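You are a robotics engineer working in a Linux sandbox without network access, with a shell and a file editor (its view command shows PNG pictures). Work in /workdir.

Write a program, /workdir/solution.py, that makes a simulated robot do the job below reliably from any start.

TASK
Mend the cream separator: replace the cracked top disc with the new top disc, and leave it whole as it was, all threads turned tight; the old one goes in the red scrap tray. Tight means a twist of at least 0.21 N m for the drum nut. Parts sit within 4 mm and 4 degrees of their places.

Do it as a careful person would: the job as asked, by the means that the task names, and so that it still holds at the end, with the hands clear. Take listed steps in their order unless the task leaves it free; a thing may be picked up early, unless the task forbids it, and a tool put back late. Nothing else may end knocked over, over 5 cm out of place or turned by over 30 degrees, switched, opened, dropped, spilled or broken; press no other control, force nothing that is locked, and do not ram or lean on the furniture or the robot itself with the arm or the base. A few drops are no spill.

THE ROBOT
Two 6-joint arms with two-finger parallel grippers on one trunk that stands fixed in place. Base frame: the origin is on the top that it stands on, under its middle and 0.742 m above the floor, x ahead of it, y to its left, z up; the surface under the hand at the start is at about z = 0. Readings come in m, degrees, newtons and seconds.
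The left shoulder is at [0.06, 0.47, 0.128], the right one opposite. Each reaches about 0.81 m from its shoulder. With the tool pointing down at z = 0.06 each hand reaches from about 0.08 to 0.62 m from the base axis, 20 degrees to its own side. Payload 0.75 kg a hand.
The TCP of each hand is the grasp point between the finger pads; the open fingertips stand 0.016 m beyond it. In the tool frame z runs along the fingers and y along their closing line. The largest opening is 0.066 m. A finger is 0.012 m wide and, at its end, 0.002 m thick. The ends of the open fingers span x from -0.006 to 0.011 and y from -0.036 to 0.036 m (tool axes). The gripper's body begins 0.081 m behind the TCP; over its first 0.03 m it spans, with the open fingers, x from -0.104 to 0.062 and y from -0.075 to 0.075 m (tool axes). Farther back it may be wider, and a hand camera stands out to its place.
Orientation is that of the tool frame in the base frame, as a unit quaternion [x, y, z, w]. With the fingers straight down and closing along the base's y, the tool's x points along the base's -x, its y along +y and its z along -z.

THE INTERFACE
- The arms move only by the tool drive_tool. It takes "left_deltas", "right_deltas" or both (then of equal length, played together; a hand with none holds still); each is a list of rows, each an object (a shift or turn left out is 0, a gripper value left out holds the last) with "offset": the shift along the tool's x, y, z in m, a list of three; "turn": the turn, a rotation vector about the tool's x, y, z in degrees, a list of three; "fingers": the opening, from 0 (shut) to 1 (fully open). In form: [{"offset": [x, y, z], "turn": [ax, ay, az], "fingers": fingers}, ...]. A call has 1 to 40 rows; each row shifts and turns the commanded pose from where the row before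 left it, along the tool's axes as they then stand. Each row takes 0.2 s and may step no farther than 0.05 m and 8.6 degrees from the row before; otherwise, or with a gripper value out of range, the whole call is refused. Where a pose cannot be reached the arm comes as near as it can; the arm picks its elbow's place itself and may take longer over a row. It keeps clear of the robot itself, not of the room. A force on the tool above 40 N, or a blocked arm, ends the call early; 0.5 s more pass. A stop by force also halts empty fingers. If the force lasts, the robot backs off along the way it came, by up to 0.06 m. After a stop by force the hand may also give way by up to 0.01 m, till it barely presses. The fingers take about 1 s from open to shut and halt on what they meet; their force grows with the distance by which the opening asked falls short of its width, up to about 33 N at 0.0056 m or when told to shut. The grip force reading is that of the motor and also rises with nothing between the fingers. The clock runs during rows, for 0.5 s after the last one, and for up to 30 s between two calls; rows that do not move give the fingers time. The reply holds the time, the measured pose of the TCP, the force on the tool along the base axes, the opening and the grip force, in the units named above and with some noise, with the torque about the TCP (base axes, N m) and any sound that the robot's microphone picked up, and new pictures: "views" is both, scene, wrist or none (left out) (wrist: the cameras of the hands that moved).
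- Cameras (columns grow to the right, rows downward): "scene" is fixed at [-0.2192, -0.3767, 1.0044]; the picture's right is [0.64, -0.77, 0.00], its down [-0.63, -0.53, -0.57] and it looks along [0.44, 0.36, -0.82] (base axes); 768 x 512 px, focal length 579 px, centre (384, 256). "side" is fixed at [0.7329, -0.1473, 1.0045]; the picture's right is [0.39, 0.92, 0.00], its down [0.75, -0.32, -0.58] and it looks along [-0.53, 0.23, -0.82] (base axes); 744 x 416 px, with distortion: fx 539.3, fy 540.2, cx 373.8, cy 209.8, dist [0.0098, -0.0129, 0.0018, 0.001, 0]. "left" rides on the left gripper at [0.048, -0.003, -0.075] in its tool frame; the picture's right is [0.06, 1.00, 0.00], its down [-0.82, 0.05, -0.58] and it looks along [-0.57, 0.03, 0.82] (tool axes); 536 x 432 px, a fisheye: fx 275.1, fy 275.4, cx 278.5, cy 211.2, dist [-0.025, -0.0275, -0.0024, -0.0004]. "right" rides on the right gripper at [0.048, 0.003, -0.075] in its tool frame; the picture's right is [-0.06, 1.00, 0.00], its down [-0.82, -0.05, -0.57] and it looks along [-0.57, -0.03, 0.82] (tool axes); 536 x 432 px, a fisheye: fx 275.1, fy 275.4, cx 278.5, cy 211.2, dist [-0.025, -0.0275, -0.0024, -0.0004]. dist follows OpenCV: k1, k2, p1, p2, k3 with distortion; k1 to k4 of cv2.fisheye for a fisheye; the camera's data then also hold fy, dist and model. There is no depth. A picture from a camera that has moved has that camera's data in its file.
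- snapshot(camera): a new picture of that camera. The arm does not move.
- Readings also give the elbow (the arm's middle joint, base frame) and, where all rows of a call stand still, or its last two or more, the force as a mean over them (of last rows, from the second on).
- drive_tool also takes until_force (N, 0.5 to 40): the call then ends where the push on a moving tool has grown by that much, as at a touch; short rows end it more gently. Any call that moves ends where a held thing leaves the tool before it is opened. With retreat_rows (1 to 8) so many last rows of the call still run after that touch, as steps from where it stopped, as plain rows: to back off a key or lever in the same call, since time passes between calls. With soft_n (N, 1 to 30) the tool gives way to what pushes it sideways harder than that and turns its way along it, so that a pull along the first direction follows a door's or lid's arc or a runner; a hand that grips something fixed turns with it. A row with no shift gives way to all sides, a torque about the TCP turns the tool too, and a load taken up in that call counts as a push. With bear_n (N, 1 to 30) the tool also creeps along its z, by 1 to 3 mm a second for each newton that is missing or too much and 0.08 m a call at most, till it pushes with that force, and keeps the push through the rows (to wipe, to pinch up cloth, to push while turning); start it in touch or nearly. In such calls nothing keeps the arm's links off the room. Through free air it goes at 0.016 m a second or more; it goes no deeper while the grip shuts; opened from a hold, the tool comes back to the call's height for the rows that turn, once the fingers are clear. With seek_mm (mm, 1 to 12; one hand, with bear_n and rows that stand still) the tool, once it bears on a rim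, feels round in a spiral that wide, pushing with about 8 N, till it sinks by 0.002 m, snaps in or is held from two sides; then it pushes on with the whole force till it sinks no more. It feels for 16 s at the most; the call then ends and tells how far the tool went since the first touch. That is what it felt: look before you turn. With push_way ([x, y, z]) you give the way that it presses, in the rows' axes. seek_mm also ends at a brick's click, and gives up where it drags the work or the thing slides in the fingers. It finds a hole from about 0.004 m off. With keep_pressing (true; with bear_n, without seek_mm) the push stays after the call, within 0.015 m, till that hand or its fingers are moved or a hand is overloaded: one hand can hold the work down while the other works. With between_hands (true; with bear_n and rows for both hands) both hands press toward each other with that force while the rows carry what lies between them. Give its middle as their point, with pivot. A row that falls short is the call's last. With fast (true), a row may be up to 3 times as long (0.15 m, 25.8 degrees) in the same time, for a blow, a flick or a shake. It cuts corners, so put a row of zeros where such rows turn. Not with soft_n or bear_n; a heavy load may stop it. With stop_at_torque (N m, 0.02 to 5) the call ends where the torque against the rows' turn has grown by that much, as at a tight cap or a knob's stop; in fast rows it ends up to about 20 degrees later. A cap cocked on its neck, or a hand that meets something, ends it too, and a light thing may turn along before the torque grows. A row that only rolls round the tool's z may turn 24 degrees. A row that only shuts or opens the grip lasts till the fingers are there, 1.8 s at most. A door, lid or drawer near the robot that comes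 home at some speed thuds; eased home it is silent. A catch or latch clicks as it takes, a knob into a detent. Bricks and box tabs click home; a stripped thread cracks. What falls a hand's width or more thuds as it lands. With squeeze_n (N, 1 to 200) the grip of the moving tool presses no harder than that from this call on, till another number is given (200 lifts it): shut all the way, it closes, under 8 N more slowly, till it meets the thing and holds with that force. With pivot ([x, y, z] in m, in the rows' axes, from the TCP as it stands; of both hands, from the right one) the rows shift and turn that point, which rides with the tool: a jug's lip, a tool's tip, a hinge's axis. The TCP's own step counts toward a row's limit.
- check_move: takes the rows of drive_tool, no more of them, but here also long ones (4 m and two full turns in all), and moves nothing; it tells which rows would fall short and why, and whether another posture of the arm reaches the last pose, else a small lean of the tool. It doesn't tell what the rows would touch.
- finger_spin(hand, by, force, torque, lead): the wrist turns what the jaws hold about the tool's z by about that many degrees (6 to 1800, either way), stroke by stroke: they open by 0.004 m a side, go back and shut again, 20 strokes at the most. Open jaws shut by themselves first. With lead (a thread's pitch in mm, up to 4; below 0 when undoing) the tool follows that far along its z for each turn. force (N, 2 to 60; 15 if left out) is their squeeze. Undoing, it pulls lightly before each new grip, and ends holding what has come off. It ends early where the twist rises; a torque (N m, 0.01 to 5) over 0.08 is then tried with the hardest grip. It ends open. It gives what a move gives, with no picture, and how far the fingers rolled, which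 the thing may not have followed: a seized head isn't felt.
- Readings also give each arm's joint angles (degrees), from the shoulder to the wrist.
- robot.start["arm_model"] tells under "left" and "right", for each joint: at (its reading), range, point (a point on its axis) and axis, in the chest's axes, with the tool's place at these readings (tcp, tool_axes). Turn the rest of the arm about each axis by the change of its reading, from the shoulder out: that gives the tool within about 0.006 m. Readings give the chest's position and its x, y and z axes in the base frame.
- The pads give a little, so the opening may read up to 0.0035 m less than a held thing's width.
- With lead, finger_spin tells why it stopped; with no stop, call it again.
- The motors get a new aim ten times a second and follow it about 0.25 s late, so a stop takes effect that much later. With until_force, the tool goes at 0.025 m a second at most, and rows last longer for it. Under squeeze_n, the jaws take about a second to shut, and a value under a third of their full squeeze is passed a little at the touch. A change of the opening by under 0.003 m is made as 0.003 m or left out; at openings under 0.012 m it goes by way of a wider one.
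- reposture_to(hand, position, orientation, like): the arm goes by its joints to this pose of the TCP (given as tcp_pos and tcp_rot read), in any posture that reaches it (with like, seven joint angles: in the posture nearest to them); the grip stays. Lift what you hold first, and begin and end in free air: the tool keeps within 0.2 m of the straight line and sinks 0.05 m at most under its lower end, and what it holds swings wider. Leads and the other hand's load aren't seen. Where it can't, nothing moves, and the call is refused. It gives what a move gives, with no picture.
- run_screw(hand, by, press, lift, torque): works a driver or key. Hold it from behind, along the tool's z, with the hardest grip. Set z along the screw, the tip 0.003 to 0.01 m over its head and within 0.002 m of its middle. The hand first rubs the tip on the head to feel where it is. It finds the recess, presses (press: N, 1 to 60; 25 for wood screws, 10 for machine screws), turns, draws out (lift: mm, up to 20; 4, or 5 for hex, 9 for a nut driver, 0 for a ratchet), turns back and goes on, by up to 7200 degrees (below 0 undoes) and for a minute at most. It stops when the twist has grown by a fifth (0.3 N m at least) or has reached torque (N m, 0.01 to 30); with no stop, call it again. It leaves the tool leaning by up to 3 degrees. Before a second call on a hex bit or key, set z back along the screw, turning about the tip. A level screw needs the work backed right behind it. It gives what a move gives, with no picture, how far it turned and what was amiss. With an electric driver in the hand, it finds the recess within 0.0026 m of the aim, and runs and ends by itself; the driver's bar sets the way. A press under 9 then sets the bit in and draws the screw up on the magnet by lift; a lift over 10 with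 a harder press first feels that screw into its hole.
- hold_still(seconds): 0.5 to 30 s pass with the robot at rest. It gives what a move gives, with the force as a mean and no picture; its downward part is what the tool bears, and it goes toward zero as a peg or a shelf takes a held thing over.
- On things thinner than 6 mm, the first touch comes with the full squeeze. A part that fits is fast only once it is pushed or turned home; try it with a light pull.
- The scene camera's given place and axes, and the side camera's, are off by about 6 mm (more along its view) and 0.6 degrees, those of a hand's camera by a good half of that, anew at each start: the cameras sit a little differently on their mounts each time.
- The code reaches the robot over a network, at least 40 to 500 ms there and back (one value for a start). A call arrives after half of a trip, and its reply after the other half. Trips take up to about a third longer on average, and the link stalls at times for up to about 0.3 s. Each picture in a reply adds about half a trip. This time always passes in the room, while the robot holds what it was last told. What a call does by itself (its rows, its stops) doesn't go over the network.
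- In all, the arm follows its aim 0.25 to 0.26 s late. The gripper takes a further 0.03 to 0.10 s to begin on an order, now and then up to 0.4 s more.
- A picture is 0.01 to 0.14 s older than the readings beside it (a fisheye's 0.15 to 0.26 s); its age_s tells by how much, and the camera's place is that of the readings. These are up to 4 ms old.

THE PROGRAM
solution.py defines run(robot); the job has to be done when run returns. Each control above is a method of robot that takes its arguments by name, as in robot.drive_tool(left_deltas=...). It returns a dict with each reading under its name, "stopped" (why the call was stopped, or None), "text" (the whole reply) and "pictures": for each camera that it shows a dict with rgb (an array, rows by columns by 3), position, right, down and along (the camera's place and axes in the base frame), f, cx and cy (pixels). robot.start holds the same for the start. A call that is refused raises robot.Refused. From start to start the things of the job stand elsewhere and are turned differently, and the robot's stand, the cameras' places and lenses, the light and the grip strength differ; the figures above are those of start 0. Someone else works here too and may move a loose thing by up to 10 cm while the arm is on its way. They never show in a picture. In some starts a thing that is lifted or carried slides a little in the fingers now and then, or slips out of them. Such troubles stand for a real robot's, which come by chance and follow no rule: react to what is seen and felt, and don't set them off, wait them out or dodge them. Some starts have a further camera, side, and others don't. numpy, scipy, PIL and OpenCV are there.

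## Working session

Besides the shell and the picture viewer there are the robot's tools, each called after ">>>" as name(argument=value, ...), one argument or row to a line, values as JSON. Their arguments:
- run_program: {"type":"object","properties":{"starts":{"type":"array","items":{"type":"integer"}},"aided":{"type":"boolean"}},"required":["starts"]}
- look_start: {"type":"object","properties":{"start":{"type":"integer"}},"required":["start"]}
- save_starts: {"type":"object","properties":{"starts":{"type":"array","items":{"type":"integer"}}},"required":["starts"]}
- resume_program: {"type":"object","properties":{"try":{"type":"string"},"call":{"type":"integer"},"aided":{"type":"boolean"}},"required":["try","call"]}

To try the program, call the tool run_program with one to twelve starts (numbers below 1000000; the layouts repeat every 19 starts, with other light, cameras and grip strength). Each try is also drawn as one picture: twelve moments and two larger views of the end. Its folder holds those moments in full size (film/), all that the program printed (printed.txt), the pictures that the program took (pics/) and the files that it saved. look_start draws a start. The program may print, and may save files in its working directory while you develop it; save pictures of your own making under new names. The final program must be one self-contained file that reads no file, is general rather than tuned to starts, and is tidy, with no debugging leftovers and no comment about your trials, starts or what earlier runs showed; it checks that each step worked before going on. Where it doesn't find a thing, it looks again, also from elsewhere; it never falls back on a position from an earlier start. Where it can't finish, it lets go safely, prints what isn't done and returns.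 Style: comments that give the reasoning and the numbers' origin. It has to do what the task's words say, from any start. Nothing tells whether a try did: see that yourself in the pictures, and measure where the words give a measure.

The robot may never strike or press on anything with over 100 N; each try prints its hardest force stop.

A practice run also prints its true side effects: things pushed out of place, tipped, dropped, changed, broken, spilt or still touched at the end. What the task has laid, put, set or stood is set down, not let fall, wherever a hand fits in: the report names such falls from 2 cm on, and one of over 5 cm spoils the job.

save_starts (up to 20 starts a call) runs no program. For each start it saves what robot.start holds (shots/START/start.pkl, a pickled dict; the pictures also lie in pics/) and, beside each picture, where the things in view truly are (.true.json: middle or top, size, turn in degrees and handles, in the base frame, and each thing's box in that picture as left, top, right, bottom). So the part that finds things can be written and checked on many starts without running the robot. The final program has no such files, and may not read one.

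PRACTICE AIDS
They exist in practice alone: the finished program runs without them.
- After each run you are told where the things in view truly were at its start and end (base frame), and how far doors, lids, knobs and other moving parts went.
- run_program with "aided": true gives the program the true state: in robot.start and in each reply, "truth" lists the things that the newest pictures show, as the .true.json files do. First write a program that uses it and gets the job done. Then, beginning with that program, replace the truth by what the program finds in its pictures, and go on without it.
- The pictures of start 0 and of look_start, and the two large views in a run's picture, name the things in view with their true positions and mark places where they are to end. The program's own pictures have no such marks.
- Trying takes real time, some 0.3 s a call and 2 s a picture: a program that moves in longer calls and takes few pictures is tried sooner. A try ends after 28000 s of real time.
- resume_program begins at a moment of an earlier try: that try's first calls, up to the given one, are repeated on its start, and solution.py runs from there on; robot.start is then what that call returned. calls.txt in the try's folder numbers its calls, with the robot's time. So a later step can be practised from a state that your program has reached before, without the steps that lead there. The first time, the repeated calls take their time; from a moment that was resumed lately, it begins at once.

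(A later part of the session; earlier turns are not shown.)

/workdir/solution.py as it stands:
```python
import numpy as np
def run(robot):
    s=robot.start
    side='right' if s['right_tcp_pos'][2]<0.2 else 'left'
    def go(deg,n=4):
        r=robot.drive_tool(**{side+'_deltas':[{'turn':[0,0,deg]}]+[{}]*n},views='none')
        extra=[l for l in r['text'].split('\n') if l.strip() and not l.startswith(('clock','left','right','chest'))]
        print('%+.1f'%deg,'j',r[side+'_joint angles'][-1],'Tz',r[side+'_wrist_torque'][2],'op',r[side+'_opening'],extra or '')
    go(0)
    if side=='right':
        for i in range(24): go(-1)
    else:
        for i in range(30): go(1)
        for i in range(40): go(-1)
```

```bash
cd /workdir; ls; wc -l src/*.py; cat build.sh; cat src/a_geometry.py src/b_sight.py
```

```text
build.sh
dev
final.py
pics
runs
shots
solution.py
src
src_015
start0
v
  152 src/a_geometry.py
  292 src/b_sight.py
   73 src/c_parts.py
  204 src/d_arm.py
  182 src/e_scene.py
  119 src/f_plan.py
  356 src/g_job.py
 1378 total
#!/bin/sh
cd /workdir; cat src/*.py > final.py
if [ "$1" = final ]; then cp final.py solution.py; else cat final.py dev/wrap.py > solution.py; fi
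python -c "import ast;ast.parse(open('solution.py').read())"; wc -l final.py
from collections import namedtuple

import cv2
import numpy as np
from scipy.linalg import block_diag
from scipy.spatial.transform import Rotation

MM = 0.001
DEG = np.pi / 180
UP = np.array([0.0, 0.0, 1.0])


# ------------------------------------------------------------------ rigid motions

def pose(at=(0, 0, 0), turn=(0, 0, 0)):
    """A 4 x 4 pose from a place and a rotation (a vector in radians, or a matrix)."""
    T = np.eye(4)
    T[:3, :3] = turn if np.ndim(turn) == 2 else Rotation.from_rotvec(np.array(turn, float)).as_matrix()
    T[:3, 3] = at
    return T


def inverse(T):
    return pose(-T[:3, :3].T @ T[:3, 3], T[:3, :3].T)


def carry(T, points):
    return np.asarray(points) @ T[:3, :3].T + T[:3, 3]


def turn_of(T):
    return Rotation.from_matrix(T[:3, :3]).as_rotvec()


def unit(v):
    return v / (np.linalg.norm(v, axis=-1, keepdims=True) + 1e-12)


def screw(twist):
    """The motion that a small twist (shift, then turn about the origin) leads to."""
    shift, turn = twist[:3], twist[3:]
    swirl = np.cross(turn, shift)
    return pose(shift + swirl / 2 + np.cross(turn, swirl) / 6, turn)


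def adjoint(T):
    """Rewrites a twist given in the frame T in the axes of T's parent."""
    A = np.zeros((6, 6))
    A[:3, :3] = A[3:, 3:] = T[:3, :3]
    A[:3, 3:] = np.cross(T[:3, 3], T[:3, :3].T).T
    return A


def raised(T, height):
    return pose(height * UP) @ T


def camera_pose(picture):
    axes = np.array([picture["right"], picture["down"], picture["along"]], float).T
    return pose(picture["position"], Rotation.from_matrix(axes).as_matrix())


def levelled(T, height):
    """The pose stood upright at that height, with the same heading."""
    return pose((*T[:2, 3], height), np.arctan2(T[1, 0] - T[0, 1], T[0, 0] + T[1, 1]) * UP)


def spread(side, up, tilt, spin, about=(0, 0, 0)):
    """The covariance of a pose, from standard deviations in mm and in degrees about a point."""
    A = adjoint(pose(about))
    return A @ np.diag(np.square([side * MM, side * MM, up * MM, tilt * DEG, tilt * DEG, spin * DEG])) @ A.T


# ------------------------------------------------------------------ shapes

class Lathe:
    """A solid of revolution. Its outline lists (radius, height) in mm with the solid on the
    left, and how well the circle at that corner and the flank after it show in a picture."""

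    def __init__(self, outline, place=np.eye(4)):
        outline = np.array(outline, float)
        self.corners = np.vstack([outline[:, :2], outline[:1, :2]]) * MM
        self.circles, self.flanks = outline[:, 2], outline[:, 3]
        self.place = place

    def contour(self, eye, gap):
        """Points, tangents and weights of the edges as seen from the eye, about gap apart,
        and for each a way off the surface, from where its visibility is tested."""
        eye = carry(inverse(self.place), eye)
        runs = np.diff(self.corners, axis=0)
        normals = unit(runs[:, ::-1] * [1, -1])
        rows = []
        for i, (r, z) in enumerate(self.corners[:-1]):
            if self.circles[i]:
                angles = np.linspace(0, 2 * np.pi, int(np.clip(6.3 * r / gap, 10, 160)), endpoint=False)
                out = unit(normals[i - 1] + normals[i])
                rows += [(a, r, z, 0, 1, 0, *out, self.circles[i], i, 0) for a in angles]
            # A flank's silhouette lies where its normal is square to the line of sight.
            count = int(np.linalg.norm(runs[i]) / gap)
            if self.flanks[i] and normals[i, 0] > 0.05:
                side = (r - normals[i, 1] / normals[i, 0] * (eye[2] - z)) / np.hypot(*eye[:2])
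                if abs(side) < 0.97:
                    along = unit(runs[i])
                    rows += [(np.arctan2(eye[1], eye[0]) + sign * np.arccos(side), *(self.corners[i] + t * runs[i]),
                              along[0], 0, along[1], *normals[i], self.flanks[i], i, t)
                             for t in (np.arange(count) + 0.5) / max(count, 1) for sign in (1, -1)]
        rows = np.array(rows).reshape(-1, 11)
        radial = np.c_[np.cos(rows[:, 0]), np.sin(rows[:, 0]), 0 * rows[:, 0]]
        points = radial * rows[:, 1:2] + UP * rows[:, 2:3]
        tangents = radial * rows[:, 3:4] + np.cross(UP, radial) * rows[:, 4:5] + UP * rows[:, 5:6]
        outward = radial * rows[:, 6:7] + UP * rows[:, 7:8]
        R = self.place[:3, :3]
        return carry(self.place, points), tangents @ R.T, rows[:, 8], outward @ R.T

    def hides(self, points, eye):
        """Whether the way from each point to the eye passes through one of the outline's cones."""
        back = inverse(self.place)
        P = carry(back, points)
        E = carry(back, eye) - P
        r, z = self.corners[:-1].T
        dr, dz = np.diff(self.corners, axis=0).T
        dz = np.where(np.abs(dz) < 2e-5, 2e-5, dz)
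        start, rise = r + dr / dz * (P[:, 2:] - z), dr / dz * E[:, 2:]
        a = np.sum(E[:, :2] ** 2, 1)[:, None] - rise ** 2
        b = np.sum(P[:, :2] * E[:, :2], 1)[:, None] - start * rise
        c = np.sum(P[:, :2] ** 2, 1)[:, None] - start ** 2
        square = b * b - a * c
        hidden = np.zeros(len(P), bool)
        for sign in (1, -1):
            t = (sign * np.sqrt(np.maximum(square, 0)) - b) / a
            share = (P[:, 2:] + t * E[:, 2:] - z) / dz
            hidden |= np.any((square > 0) & (t > 0) & (t < 1) & (share >= 0) & (share <= 1), 1)
        return hidden


class Wire:
    """A line of edges through corners given in mm. It hides nothing."""

    def __init__(self, corners, weight=1.0, closed=True):
        self.corners = np.array(list(corners) + list(corners[:1]) * closed) * MM
        self.weight = weight

    def contour(self, eye, gap):
        runs = np.diff(self.corners, axis=0)
        ends = np.r_[0, np.cumsum(np.linalg.norm(runs, axis=1))]
        marks = np.arange(gap / 2, ends[-1], gap)
        i = np.searchsorted(ends, marks) - 1
        points = self.corners[i] + unit(runs[i]) * (marks - ends[i])[:, None]
        return points, unit(runs[i]), np.full(len(i), self.weight), unit(eye - points)

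    def hides(self, points, eye):
        return np.zeros(len(points), bool)


# ------------------------------------------------------------------ where things are believed to be

class Frame:
    """A pose relative to a parent (or to the room), with its error as a part of the belief."""

    def __init__(self, belief, local, covariance, parent=None):
        self.belief, self.local, self.parent = belief, local, parent
        self.index = belief.add(self, covariance)

    def pose(self):
        return self.local if self.parent is None else self.parent.pose() @ self.local

    def jacobian(self):
        """The twist of this frame in the room per unit of each of the belief's errors."""
        J = np.zeros((6, len(self.belief.covariance))) if self.parent is None else self.parent.jacobian()
        J[:, self.index] += adjoint(self.pose())
        return J

    def rides_on(self, frame):
        return self is frame or self.parent is not None and self.parent.rides_on(frame)

    def correct(self, error):
        self.local = self.local @ screw(error)

    def loosen(self, covariance):
        """Admits that the frame may have moved by that much, in its own axes."""
        self.belief.covariance[self.index, self.index] += covariance

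    def reset(self, local, covariance, parent=None):
        """Forgets all that was known of the pose."""
        self.local, self.parent = local, parent
        self.belief.covariance[self.index] = self.belief.covariance[:, self.index] = 0
        self.loosen(covariance)

    def hand_to(self, parent):
        """From now on the frame rides with another parent. Its place and doubt stay."""
        T, before = self.pose(), self.jacobian()
        self.parent, self.local = parent, T if parent is None else inverse(parent.pose()) @ T
        change = np.eye(len(self.belief.covariance))
        change[self.index] += adjoint(inverse(T)) @ (before - self.jacobian())
        self.belief.covariance = change @ self.belief.covariance @ change.T


class Part(Frame):
    """A thing on the table. Its frame lies in the middle of its foot, z up along its axis.
    Until it is found it is kept far below the floor, where it hides nothing."""

    def __init__(self, belief, name, shapes):
        super().__init__(belief, pose((0, 0, -9)), np.zeros((6, 6)))
        self.name, self.shapes = name, shapes
        belief.parts.append(self)

    def found(self):
        return self.pose()[2, 3] > -1


class Belief:
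    """One Kalman filter over the errors of arms, cameras and parts. Every picture ties some of
    them together, so the arms are calibrated while the parts are measured."""

    def __init__(self):
        self.frames, self.parts, self.covariance = [], [], np.zeros((0, 0))

    def add(self, frame, covariance):
        index = slice(len(self.covariance), len(self.covariance) + len(covariance))
        self.frames.append(frame)
        self.covariance = np.pad(self.covariance, (0, len(covariance)))
        self.covariance[index, index] = covariance
        return index

    def correct(self, errors):
        for frame in self.frames:
            frame.correct(errors[frame.index])

    def save(self):
        return self.covariance.copy(), [(frame.local.copy(), frame.parent) for frame in self.frames]

    def restore(self, saved):
        self.covariance = saved[0].copy()
        for frame, (local, parent) in zip(self.frames, saved[1]):
            frame.local, frame.parent = local.copy(), parent

    def learn(self, rows, misses, sigmas):
        """Takes in that rows @ errors equals misses, give or take sigmas."""
        gain = self.covariance @ rows.T @ np.linalg.inv(rows @ self.covariance @ rows.T + np.diag(np.square(sigmas)))
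        self.correct(gain @ misses)
        self.covariance = self.covariance - gain @ rows @ self.covariance


# ------------------------------------------------------------------ pictures

class View:
    """One picture with its lens and the frame of its camera."""

    BINS = 8        # edges are sorted by their direction into so many bins

    def __init__(self, picture, camera):
        self.camera, self.rgb = camera, picture["rgb"]
        self.focal = np.array([picture["f"], picture.get("fy", picture["f"])])
        self.centre = np.array([picture["cx"], picture["cy"]]) - 0.5      # pixel centres are whole numbers here
        self.fisheye = picture.get("model") == "fisheye"
        self.lens = np.array(picture.get("dist", np.zeros(5)), float)
        self.image = cv2.GaussianBlur(self.rgb.astype(np.float32), (0, 0), 0.7)
        self.open = np.zeros(self.rgb.shape[:2], np.uint8)       # 1 where the room can be seen
        self.open[3:-3, 3:-3] = 1
        self.nearness = {}

    def project(self, points):
        """The pixels of points given in the camera's axes."""
        x, y, z = np.moveaxis(points, -1, 0)
        k = self.lens
        if self.fisheye:
            r = np.hypot(x, y) + 1e-12
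            angle = np.minimum(np.arctan2(r, z), 1.35)           # the lens's polynomial folds back beyond
            s = angle * angle
            scale = angle * (1 + s * (k[0] + s * (k[1] + s * (k[2] + s * k[3])))) / r
            u, v = x * scale, y * scale
        else:
            x, y = (np.clip(c / np.maximum(z, MM), -1.5, 1.5) for c in (x, y))
            s = x * x + y * y
            scale = 1 + s * (k[0] + s * (k[1] + s * k[4]))
            u = x * scale + 2 * k[2] * x * y + k[3] * (s + 2 * x * x)
            v = y * scale + 2 * k[3] * x * y + k[2] * (s + 2 * y * y)
        return np.stack([u, v], -1) * self.focal + self.centre

    def pixels(self, points):
        return self.project(carry(inverse(self.camera.pose()), points))

    def read(self, layer, pixels, *first):
        """The values of a map at these pixels; beyond the picture, those of its border."""
        height, width = layer.shape[-2:]
        column = np.clip(pixels[..., 0] + 0.5, 0, width - 1).astype(int)
        row = np.clip(pixels[..., 1] + 0.5, 0, height - 1).astype(int)
        return layer[(*first, row, column)]

    def edge_map(self, blur):
        """For each direction, how much nearer to such an edge a pixel is than those around it.
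        Taking off the surroundings keeps busy patches, like the leaflet, from attracting a fit."""
        if not self.nearness:
            even = 100 * np.log(self.image + 60)                 # lifts the edges in the shade
            dx, dy = cv2.Sobel(even, -1, 1, 0), cv2.Sobel(even, -1, 0, 1)
            edges = cv2.Canny((4 * dx).astype(np.int16), (4 * dy).astype(np.int16), 40, 75, L2gradient=True) > 0
            way = np.arctan2(np.sum(2 * dx * dy, 2), np.sum(dx * dx - dy * dy, 2)) / (2 * np.pi) * self.BINS
            apart = [np.abs((way - b + self.BINS / 2) % self.BINS - self.BINS / 2) for b in range(self.BINS)]
            self.nearness[0] = [cv2.distanceTransform(np.uint8(~(edges & (a < 0.9) & (self.open > 0))), cv2.DIST_L2, 3)
                                for a in apart]
        if blur not in self.nearness:
            near = [np.exp(-0.5 * np.square(d / blur)) for d in self.nearness[0]]
            self.nearness[blur] = np.array([(n - 0.7 * cv2.blur(n, (41, 41))) * self.open for n in near])
        return self.nearness[blur]

    def snap(self, pixels, normals, sigma):
        """How far along its normal the likeliest edge lies from each pixel, and how sure that is."""
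        steps = np.arange(-np.ceil(2.5 * sigma) - 1, np.ceil(2.5 * sigma) + 1.1, 0.5)
        line = pixels[:, None] + steps[:, None] * normals[:, None]
        colours = 0
        for aside in (-1.5, 0, 1.5):                             # a mean along the edge quiets the grain
            grid = np.float32(line + aside * (normals[:, None, ::-1] * [1, -1]))
            colours = colours + cv2.remap(self.image, grid[..., 0], grid[..., 1], cv2.INTER_CUBIC) / 3
        slope = np.linalg.norm(colours[:, 2:] - colours[:, :-2], axis=2)
        before, here, after = slope[:, :-2], slope[:, 1:-1], slope[:, 2:]
        peak = (here >= before) & (here > after)
        offsets = steps[2:-2] + peak * 0.25 * (before - after) / np.minimum(before - 2 * here + after, -1e-6)
        faint = 0.03 * (colours[:, 2:-2].mean(2) + 60)           # the slope that grain and wood alone give
        sure = peak * here ** 2 / (here ** 2 + faint ** 2) * (0.6 + 0.4 * here / (here.max(1)[:, None] + 1e-6))
        best = np.argmax(sure * np.exp(-0.5 * np.square(offsets / sigma)), 1)
        each = np.arange(len(pixels))
        return offsets[each, best], sure[each, best]


class Outline:
    """The edges of some parts as one view ought to show them."""

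    def __init__(self, view, parts, spacing=4.0):
        camera = view.camera.pose()
        eye, pieces = camera[:3, 3], []
        for number, part in enumerate(parts):
            T = part.pose()
            gap = spacing * np.linalg.norm(T[:3, 3] + 0.03 * T[:3, 2] - eye) / view.focal[0]
            for shape in part.shapes:
                points, tangents, weights, outward = shape.contour(carry(inverse(T), eye), gap)
                pieces.append((carry(T, points), tangents @ T[:3, :3].T, weights, outward @ T[:3, :3].T,
                               np.full(len(points), number)))
        points, tangents, weights, outward, owners = map(np.concatenate, zip(*pieces))
        seen = np.ones(len(points), bool)
        for part in view.camera.belief.parts:
            back = inverse(part.pose())
            for shape in part.shapes:
                seen[seen] = ~shape.hides(carry(back, (points + 0.4 * MM * outward)[seen]), carry(back, eye))
        self.points, self.weights, self.owners = points[seen], weights[seen], owners[seen]
        local = carry(inverse(camera), self.points)
        self.pixels = view.project(local)
        # How a pixel moves with its point, and from that the edge's normal in the picture.
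        self.slopes = np.stack([view.project(local + 1e-5 * axis) - self.pixels for axis in camera[:3, :3]], 2) / 1e-5
        self.normals = unit(np.einsum("nij,nj->ni", self.slopes, tangents[seen]))[:, ::-1] * [1, -1]
        self.bins = np.round(np.arctan2(*self.normals.T[::-1]) / np.pi * View.BINS).astype(int) % View.BINS
        self.open = view.read(view.open, self.pixels) > 0


class Fit:
    """Fits the edges of some parts to one view. All poses that the belief allows are written as
    a vector z of independent unit errors; z is searched by sampling and then polished."""

    def __init__(self, view, parts):
        self.view, self.parts, self.belief = view, parts, view.camera.belief
        relative = np.vstack([part.jacobian() - view.camera.jacobian() for part in parts])
        values, vectors = np.linalg.eigh(relative @ self.belief.covariance @ relative.T)
        self.errors = self.belief.covariance @ relative.T @ (vectors[:, values > 1e-11] / np.sqrt(values[values > 1e-11]))
        self.twists = (relative @ self.errors).reshape(len(parts), 6, -1)
        self.start = [frame.local.copy() for frame in self.belief.frames]
        self.z = np.zeros(self.errors.shape[1])
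        self.eye = np.eye(len(self.z))

    def set(self, z):
        for frame, local in zip(self.belief.frames, self.start):
            frame.local = local.copy()
        self.belief.correct(self.errors @ z)
        self.z = z

    def motion(self, outline):
        """How the outline's points move with z."""
        twists = self.twists[outline.owners]
        return twists[:, :3] + np.cross(twists[:, 3:], outline.points[:, :, None], axis=1)

    def guesses(self, count):
        """The likeliest values of z that lie apart, by a search that narrows from 8 to 2 px."""
        outline = Outline(self.view, self.parts)
        near = np.flatnonzero(np.linalg.norm(outline.pixels - self.view.centre, axis=1) < 400)
        if len(near) < 12:
            return [self.z]
        some = near[::len(near) // 160 + 1]
        motion = self.motion(outline)[some]
        flow = outline.slopes[some] @ motion
        metric = np.einsum("nij,nik->jk", flow, flow) / len(some)        # squared pixels per z
        if np.trace(metric) < 1.5 ** 2:
            return [self.z]
        camera = self.view.camera.pose()
        points, motion = carry(inverse(camera), outline.points[some]), (camera[:3, :3].T @ motion).reshape(-1, len(self.z))
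        weights = 40 * outline.weights[some] / outline.weights[some].sum()
        dice = np.random.default_rng(0)
        tries = np.vstack([self.z, 1.3 * dice.normal(size=(2500, len(self.z)))])
        for blur in (8, 8, 4, 4, 2, 2) if np.trace(metric) > 6 ** 2 else (4, 2, 2):
            pixels = self.view.project(np.float32(points + (tries @ motion.T).reshape(len(tries), -1, 3)))
            scores = self.view.read(self.view.edge_map(blur), pixels, outline.bins[some]) @ weights - 0.25 * np.sum(tries ** 2, 1)
            left, best = tries[np.argsort(-scores)], []
            while len(left) and len(best) < 30:
                best.append(left[0])
                left = left[np.sum((left - left[0]) @ metric * (left - left[0]), 1) > (0.8 * blur) ** 2]
            jitter = np.linalg.cholesky(np.linalg.inv(3 * self.eye + metric / (0.4 * blur) ** 2))
            tries = np.vstack([best, np.repeat(best, 30, 0) + dice.normal(size=(30 * len(best), len(self.z))) @ jitter.T])
        return best[:count]

    def polish(self, z, sigmas):
        """Gauss-Newton steps from z. Returns how well the result fits."""
        self.set(z)
        outline = Outline(self.view, self.parts)
        shown = outline.open
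        pixels, normals, owners = outline.pixels[shown], outline.normals[shown], outline.owners[shown]
        flow = (outline.slopes @ self.motion(outline))[shown]
        rows = np.einsum("ni,nij->nj", normals, flow)
        totals = np.bincount(owners, outline.weights[shown], len(self.parts))
        # The errors of neighbouring points go together, so a part counts as 80 points at the most.
        weights = outline.weights[shown] / (1 + totals / 80)[owners]
        self.information, self.shown, self.support = 0 * self.eye, totals, 0 * totals
        if len(rows) < 8:
            return -np.inf
        for sigma in sigmas:
            offsets, sure = self.view.snap(pixels + flow @ (z - self.z), normals, sigma)
            match = sure * np.exp(-0.5 * np.square(offsets / sigma))
            self.information = rows.T @ (rows * (weights * match)[:, None]) / 0.7 ** 2
            z = z + np.linalg.solve(self.eye + self.information, rows.T @ (weights * match * offsets) / 0.7 ** 2 - z)
        self.set(z)
        self.support = np.bincount(owners, outline.weights[shown] * match, len(self.parts)) / (totals + 1e-9)
        return np.sum(weights * (match - 0.25)) - 0.5 * z @ z

    def search(self, count=6):
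        results = [(self.polish(z, (2.5, 1.8, 1.2, 1.0)), self.z) for z in self.guesses(count)]
        self.score = self.polish(max(results, key=lambda result: result[0])[1], (1.5, 1.0, 1.0, 1.0))
        return self

    def match(self):
        """The share of the edges in view that the picture bears out."""
        return self.support @ self.shown / (self.shown.sum() + 1e-9)

    def accept(self):
        self.belief.covariance = self.belief.covariance - self.errors @ (
            self.eye - np.linalg.inv(self.eye + self.information)) @ self.errors.T

    def reject(self):
        self.set(0 * self.z)
```

```bash
cd /workdir; cat src/c_parts.py src/d_arm.py
```

```text
# ------------------------------------------------------------------ the parts

def rounded(length, width, radius, height):
    """The corners of a rounded rectangle, in mm."""
    return [((length / 2 - radius) * np.sign(np.cos(middle)) + radius * np.cos(a),
             (width / 2 - radius) * np.sign(np.sin(middle)) + radius * np.sin(a), height)
            for middle in np.radians([45, 135, 225, 315]) for a in middle + np.radians([-45, -15, 15, 45])]


def pipe(height):
    """A spout's pipe, which leaves its ring along x and droops by 6 degrees."""
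    return Lathe([(5, 0, 0, 0), (8, 0, 0, 1), (6.5, 54.7, 1, 0), (5, 54.7, 0.5, 0)],
                 pose((61 * MM, 0, height * MM), (0, 96.3 * DEG, 0)))


def label(half, low, high):
    """The red label on the base's cone, which faces along -x."""
    arc = np.radians(np.linspace(180 - half, 180 + half, 9))
    return Wire([(r * np.cos(a), r * np.sin(a), z) for (r, z), way in ((low, 1), (high, -1)) for a in arc[::way]], 1.5)


DISC = Lathe([(7.7, 21, 0.3, 0), (25, 0, 0, 0), (29.3, 0, 1, 1), (13, 20, 0.3, 1), (13, 33, 1, 0), (7.7, 33, 1.5, 0)])
SHAPES = {
    "board": [Wire(rounded(320, 760, 1, 12), 0.5)],
    "base": [Lathe([(0, 0, 0, 0), (72.5, 0, 0.5, 0), (74, 12, 0, 1), (65, 67, 0, 0), (63.5, 70, 0.5, 0), (38, 70, 0.3, 0.6),
                    (38, 88.5, 0.6, 0), (36, 90, 0.6, 0), (23.3, 90, 1, 1), (8.8, 106, 0.3, 0), (6.7, 106, 0, 1), (6.7, 132, 0.5, 0),
                    (5.8, 132, 0, 1), (5.8, 143, 0, 0), (5, 144, 1, 0), (0, 144, 0, 0)]),
             label(28.4, (72.6, 21.7), (68.7, 46.6))],
    "old disc": [DISC],
    "new disc": [DISC],
    "hood": [Lathe([(33, 0, 0, 0), (36, 0, 0.7, 0.5), (36, 8, 1, 0.5), (19, 27, 0.7, 0.5), (19, 42, 1, 0), (7.7, 42, 1, 0),
                    (7.7, 38, 0.3, 0), (16, 38, 0, 0), (16, 26, 0, 0), (33, 7, 0, 0)])],
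    "nut": [Lathe([(6, 0, 0, 0), (15, 0, 0.7, 0.7), (15, 12, 1, 0), (6, 12, 0.5, 0)])],
    "blue spout": [Lathe([(40, 0, 0.3, 0), (63, 0, 1, 1), (63, 40, 1, 0), (59, 40, 1, 0), (59, 4, 0.2, 0),
                          (43, 4, 0.2, 0), (43, 24, 0.7, 0), (40, 24, 0.7, 0)]), pipe(14.6)],
    "yellow spout": [Lathe([(40, 7, 0.3, 0), (53, 7, 0, 0), (53, 0, 0, 0), (56, 0, 0.5, 0.5), (56, 7, 0, 0), (63, 7, 1, 1),
                            (63, 47, 1, 0), (59, 47, 1, 0), (59, 11, 0.2, 0), (43, 11, 0.2, 0), (43, 31, 0.7, 0),
                            (40, 31, 0.7, 0)]), pipe(22.2)],
    "bowl": [Lathe([(0, 7, 0, 0), (53, 7, 0, 0), (53, 0, 0, 0), (56, 0, 0.5, 0.5), (56, 7, 0, 0), (63, 7, 0.7, 1), (72, 33, 0, 1),
                    (76.4, 75, 1, 0), (71.8, 75, 0.7, 0), (68, 33, 0, 0), (60, 10.6, 1, 0), (3.5, 10.6, 1.5, 0), (0, 10.6, 0, 0)])],
    "tray": [Wire(rounded(125, 110, 10, 28)), Wire(rounded(119, 104, 7, 4), 0.3), Wire(rounded(125, 110, 10, 0), 0.3)],
}

# Upright cylinders (x, y, top, radius) that cover each thing, the widest first.
COVER = {name: np.array(cylinders) * MM for name, cylinders in {
    "base": [(0, 0, 70, 74), (0, 0, 90, 38), (0, 0, 106, 23), (0, 0, 144, 7)],
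    "old disc": [(0, 0, 8, 30), (0, 0, 20, 22), (0, 0, 33, 13)],
    "new disc": [(0, 0, 8, 30), (0, 0, 20, 22), (0, 0, 33, 13)],
    "hood": [(0, 0, 14, 36), (0, 0, 27, 28), (0, 0, 42, 19)],
    "nut": [(0, 0, 12, 15)],
    "blue spout": [(0, 0, 40, 63), (78, 0, 22, 14), (104, 0, 20, 14)],
    "yellow spout": [(0, 0, 47, 63), (78, 0, 30, 14), (104, 0, 27, 14)],
    "bowl": [(0, 0, 75, 77)],
    "tray": [(0, 0, 28, 55)] + [(x, y, 28, 42) for x in (-30, 30) for y in (-22.5, 22.5)],
}.items()}

# How each part is handled, in mm and degrees. The middle of the pads goes to 'radius' and 'height':
# the wide parts are pinched by their wall, the others by their neck. 'slope' tips the hand outward,
# by the wall's own slope and some 3 degrees for the sag of a thing held at one side. The fingers
# come in at 'opening' and read 'width' on a good grip. From 'entry' above its seat downward the
# part has little play, so there it is lined up before it goes on.
Handling = namedtuple("Handling", "radius height slope opening width entry")
HANDLING = {
    "bowl": Handling(73.3, 65.5, 9, 22, 3, 12),
    "yellow spout": Handling(61, 40.5, 3, 20, 3, 12),
    "blue spout": Handling(61, 33.5, 3, 20, 3, 32),
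    "nut": Handling(0, 12.5, 0, 46, 28, 16),
    "hood": Handling(0, 39, 0, 56, 37, 20),
    "old disc": Handling(0, 32, 0, 46, 24, 37),
    "new disc": Handling(0, 32, 0, 46, 24, 37),
}


# ------------------------------------------------------------------ the arms

TIP = np.array([3, 0, 15.5]) * MM       # the middle between the fingertips, in the tool frame
PAD = np.array([3, 0, 7]) * MM          # the middle of what the pads cover of a part
FULL_OPENING = 0.066
ROLL_LIMIT = 160 * DEG                  # the wrist rolls to 175 degrees; the rest is kept for corrections

# The +y finger in mm, its y counted from half the opening, as measured in the hands' own pictures:
# its three sharpest edges, and a line round all of it that the camera sees.
FINGER_EDGES = [[(-1.2, 0.1, 14.5), (-22.8, 6.1, -44.4)], [(-1.5, -0.1, 15.1), (7.5, 0, 15.2)],
                [(8.9, 1.9, 15.3), (15.1, 15.5, -15.6)]]
FINGER_SHADOW = np.array([(-19, 5, -59), (-27, 5, -52), (-23, 5, -44), (-1.5, -1, 16.5), (9.5, 2.5, 16.5),
                          (16, 17, -14.5), (25, 20, -38), (25, 29, -39), (28, 33, -50)]) * MM


class Arm(Frame):
    """A hand whose true pose is its reading, bent by errors that the pictures bring to light:
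    six joint offsets, a shift of the arm's foot, and a rest that wanders as the arm moves.
    The sizes of these errors are those found by fitting pictures taken all over the table."""

    LASTING = np.square(np.r_[np.array([1.5, 0.6, 0.6, 3, 1.6, 1.6]) * DEG, [2 * MM] * 3])
    WANDER = spread(0.8, 0.8, 0.2, 0.25)

    def __init__(self, robot, belief, side):
        self.robot, self.side, self.held = robot, side, None
        model = robot.start["arm_model"][side]
        joints = np.array(model["point"])
        self.shoulder = joints[1] + robot.start["chest position"]
        self.upper, self.fore, self.hand = np.linalg.norm([joints[3] - joints[1], joints[5] - joints[3],
                                                           joints[5] - model["tcp"]], axis=1)
        super().__init__(belief, np.zeros(15), block_diag(np.diag(self.LASTING), self.WANDER))
        self.reading = None
        self.take(robot.start)
        self.mount = inverse(self.reading) @ camera_pose(robot.start["pictures"][side])
        self.camera = Frame(belief, self.mount.copy(), spread(3, 4, 0.3, 0.3), self)

    # -- kinematics

    def posture(self, at, way):
        """Wrist, elbow and the axes of elbow, forearm and wrist for tools at 'at' that point
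        along 'way', with the elbow up. Takes single vectors or arrays of them."""
        wrist = at - self.hand * way
        span = wrist - self.shoulder
        length = np.linalg.norm(span, axis=-1, keepdims=True)
        across = unit(np.cross(UP, span))
        along = np.minimum((length ** 2 + self.upper ** 2 - self.fore ** 2) / (2 * length), self.upper)
        elbow = self.shoulder + unit(span) * along + np.cross(unit(span), across) * np.sqrt(self.upper ** 2 - along ** 2)
        forearm = unit(wrist - elbow)
        return wrist, elbow, across, forearm, unit(np.cross(forearm, way))

    def roll(self, T):
        """The angle of the last joint for these tool poses."""
        hinge = self.posture(T[..., :3, 3], T[..., :3, 2])[4]
        return np.arctan2(np.sum(np.cross(hinge, T[..., :3, 1]) * T[..., :3, 2], -1), np.sum(hinge * T[..., :3, 1], -1))

    def poses(self, at, way, roll):
        """The tool poses with these places, directions and angles of the last joint."""
        hinge, roll = self.posture(at, way)[4], np.asarray(roll)[..., None]
        closing = hinge * np.cos(roll) + np.cross(way, hinge) * np.sin(roll)
        T = np.zeros(closing.shape[:-1] + (4, 4))
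        T[..., :3, :] = np.stack(np.broadcast_arrays(np.cross(closing, way), closing, way, at), -1)
        T[..., 3, 3] = 1
        return T

    def strain(self, T):
        """A cost for each tool pose: 0 where the arm is at ease, infinite where it can't go.
        The wrist bends to 126 degrees, and below 20 the forearm would whirl round."""
        wrist, _, _, forearm, _ = self.posture(T[..., :3, 3], T[..., :3, 2])
        spare = self.upper + self.fore - np.linalg.norm(wrist - self.shoulder, axis=-1)
        bend = np.arccos(np.clip(np.sum(forearm * T[..., :3, 2], -1), -1, 1)) / DEG
        roll = np.abs(self.roll(T))
        fine = (spare > 10 * MM) & (spare < 0.42) & (bend > 20) & (bend < 120) & (roll < ROLL_LIMIT)
        return np.where(fine, np.square(np.maximum(1 - spare / 0.05, 0)) * 3 + 0.3 * np.square(roll / 2), np.inf)

    def twists(self, reading):
        wrist, elbow, across, forearm, hinge = self.posture(reading[:3, 3], reading[:3, 2])
        axes = np.array([UP, across, across, forearm, hinge, reading[:3, 2]])
        through = np.array([self.shoulder, self.shoulder, elbow, wrist, wrist, wrist])
        return np.c_[np.r_[np.cross(through, axes).T, axes.T], np.eye(6, 3)]

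    def truth(self, reading):
        return screw(self.twists(reading) @ self.local[:9]) @ reading @ screw(self.local[9:])

    def pose(self):
        return self.truth(self.reading)

    def jacobian(self):
        J = np.zeros((6, len(self.belief.covariance)))
        J[:, self.index] = np.c_[self.twists(self.reading), adjoint(self.pose())]
        return J

    def correct(self, error):
        self.local = self.local + error

    def register(self, reading):
        """Takes a new reading. The farther the hand has gone, the less the wandering error is known."""
        if self.reading is not None:
            step = inverse(self.reading) @ reading
            keep = np.exp(-np.linalg.norm(step[:3, 3]) / 0.15 - np.linalg.norm(turn_of(step)) / 2 - 0.01)
            wander = slice(self.index.start + 9, self.index.stop)
            self.local[9:] *= keep
            self.belief.covariance[wander] *= keep
            self.belief.covariance[:, wander] *= keep
            self.belief.covariance[wander, wander] += (1 - keep ** 2) * self.WANDER
        self.reading = reading

    # -- motion

    def take(self, reply):
        self.register(pose(reply[self.side + "_tcp_pos"], Rotation.from_quat(reply[self.side + "_tcp_rot"]).as_matrix()))
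        self.opening = reply[self.side + "_opening"]
        self.torque = np.array(reply[self.side + "_wrist_torque"])

    def drive(self, rows, **stops):
        """Plays the rows. Returns whether all of them ran."""
        for first in range(0, len(rows), 40):
            reply = self.robot.drive_tool(**{self.side + "_deltas": rows[first:first + 40]}, views="none", **stops)
            self.take(reply)
            if reply["stopped"]:
                return False
        return True

    def line(self, start, end, count):
        """Poses along the straight line, rolling the way that the wrist's stops allow."""
        t = np.linspace(0, 1, count + 1)[:, None]
        return self.poses(start[:3, 3] * (1 - t) + end[:3, 3] * t, unit(start[:3, 2] * (1 - t) + end[:3, 2] * t),
                          self.roll(start) * (1 - t[:, 0]) + self.roll(end) * t[:, 0])

    def move(self, *targets, step=0.03, **stops):
        """Moves the true tool through these poses. The rows are laid from the reading on, so the
        joints' friction makes the hand fall short by some millimetres, but never overshoot."""
        rows, start = [], self.reading
        for target in targets:
            end = target
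            for _ in range(3):
                end = end @ inverse(self.truth(end)) @ target
            rough = self.line(start, end, 12)
            swing = 12 * max(np.linalg.norm(turn_of(inverse(a) @ b)) for a, b in zip(rough, rough[1:]))
            path = self.line(start, end, int(max(np.linalg.norm(end[:3, 3] - start[:3, 3]) / step, swing / (7 * DEG))) + 1)
            for a, b in zip(path, path[1:]):
                change = inverse(a) @ b
                rows.append({"offset": change[:3, 3].tolist(), "turn": (turn_of(change) / DEG).tolist()})
            start = end
        return self.drive(rows + [{}], **stops)

    def near(self, target, within, height, point):
        """Whether a point of the tool is that near its place, sideways and in height, and the tool is turned right."""
        miss = carry(target, point) - carry(self.pose(), point)
        return (np.linalg.norm(miss[:2]) < within and abs(miss[2]) < height
                and np.linalg.norm(turn_of(inverse(self.pose()) @ target)) < 1.5 * DEG)

    def settle(self, target, within, height, point=TIP):
        """Corrects until the tool is near the target. Shoulder and elbow break loose in jumps of
        up to 8 mm, mostly in height, so the last bit sideways is left to the wrist."""
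        for _ in range(8):
            if self.near(target, within, height, point):
                return
            now = self.pose()
            miss = carry(target, point) - carry(now, point)
            wrist = carry(now, -self.hand * UP)
            lever = carry(now, point) - wrist
            swung = pose(wrist, np.cross(lever, miss * [1, 1, 0]) / (lever @ lever)) @ pose(-wrist) @ now
            if self.near(target, 4 * MM, height, point) and np.linalg.norm(turn_of(inverse(swung) @ target)) < 1.3 * DEG:
                self.move(swung)
            else:
                self.move(raised(target, -miss[2] * (abs(miss[2]) < height)), step=0.02)

    def lower(self, target):
        """Goes gently down to a pose. Returns the height that is left where something bears the hand.
        Friction can swallow 10 mm of a command and trip a stop on force, so one halt proves nothing."""
        left, unmet = self.pose()[2, 3] - target[2, 3], 0
        for _ in range(12):
            if left < 1.5 * MM or unmet > 11 * MM:
                break
            ran = self.move(target, step=4 * MM, until_force=10)
            before, left = left, self.pose()[2, 3] - target[2, 3]
            unmet = 0 if abs(before - left) > 1 * MM else unmet + (before if ran else 6 * MM)
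        return left

    def spin(self, angle, lead=0.0, step=20 * DEG, **stops):
        """Rolls the tool about its own axis, going ahead by 'lead' for each full turn."""
        count = int(abs(angle) / step) + 1
        row = {"turn": [0, 0, angle / count / DEG], "offset": [0, 0, lead * angle / count / (2 * np.pi)]}
        return self.drive([row] * count, **stops)

    def fingers(self, opening):
        self.drive([{"fingers": min(opening / FULL_OPENING, 1.0)}, {}])

    def balls(self, opening):
        """Balls (x, y, z, radius) in the tool frame that cover the fingers, the gripper's body and its camera."""
        half = opening / 2 / MM
        fingers = [(x, sign * (half + y), z, r) for sign in (1, -1)
                   for x, y, z, r in ((3, 1, 11, 6), (2, 6, -5, 12), (0, 11, -25, 20), (0, 15, -48, 28))]
        body = [(x, y, -106, 27) for x in (-80, -25, 40) for y in (-52, 0, 52)]
        return np.array(fingers + body + [(60, 0, -90, 32), (0, 0, -160, 60), (0, 0, -210, 55)]) * MM

    def bulk(self):
        """Balls in the room that cover the whole arm with a margin, for blanking it out of pictures."""
        T, balls = self.pose(), self.balls(self.opening)
        wrist, elbow = self.posture(T[:3, 3], T[:3, 2])[:2]
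        links = np.vstack([np.linspace(self.shoulder, elbow, 7), np.linspace(elbow, wrist, 7)])
        return np.r_[np.c_[carry(T, balls[:, :3]), balls[:, 3] + 20 * MM], np.c_[links, [0.06] * 7 + [0.08] * 7]]
```

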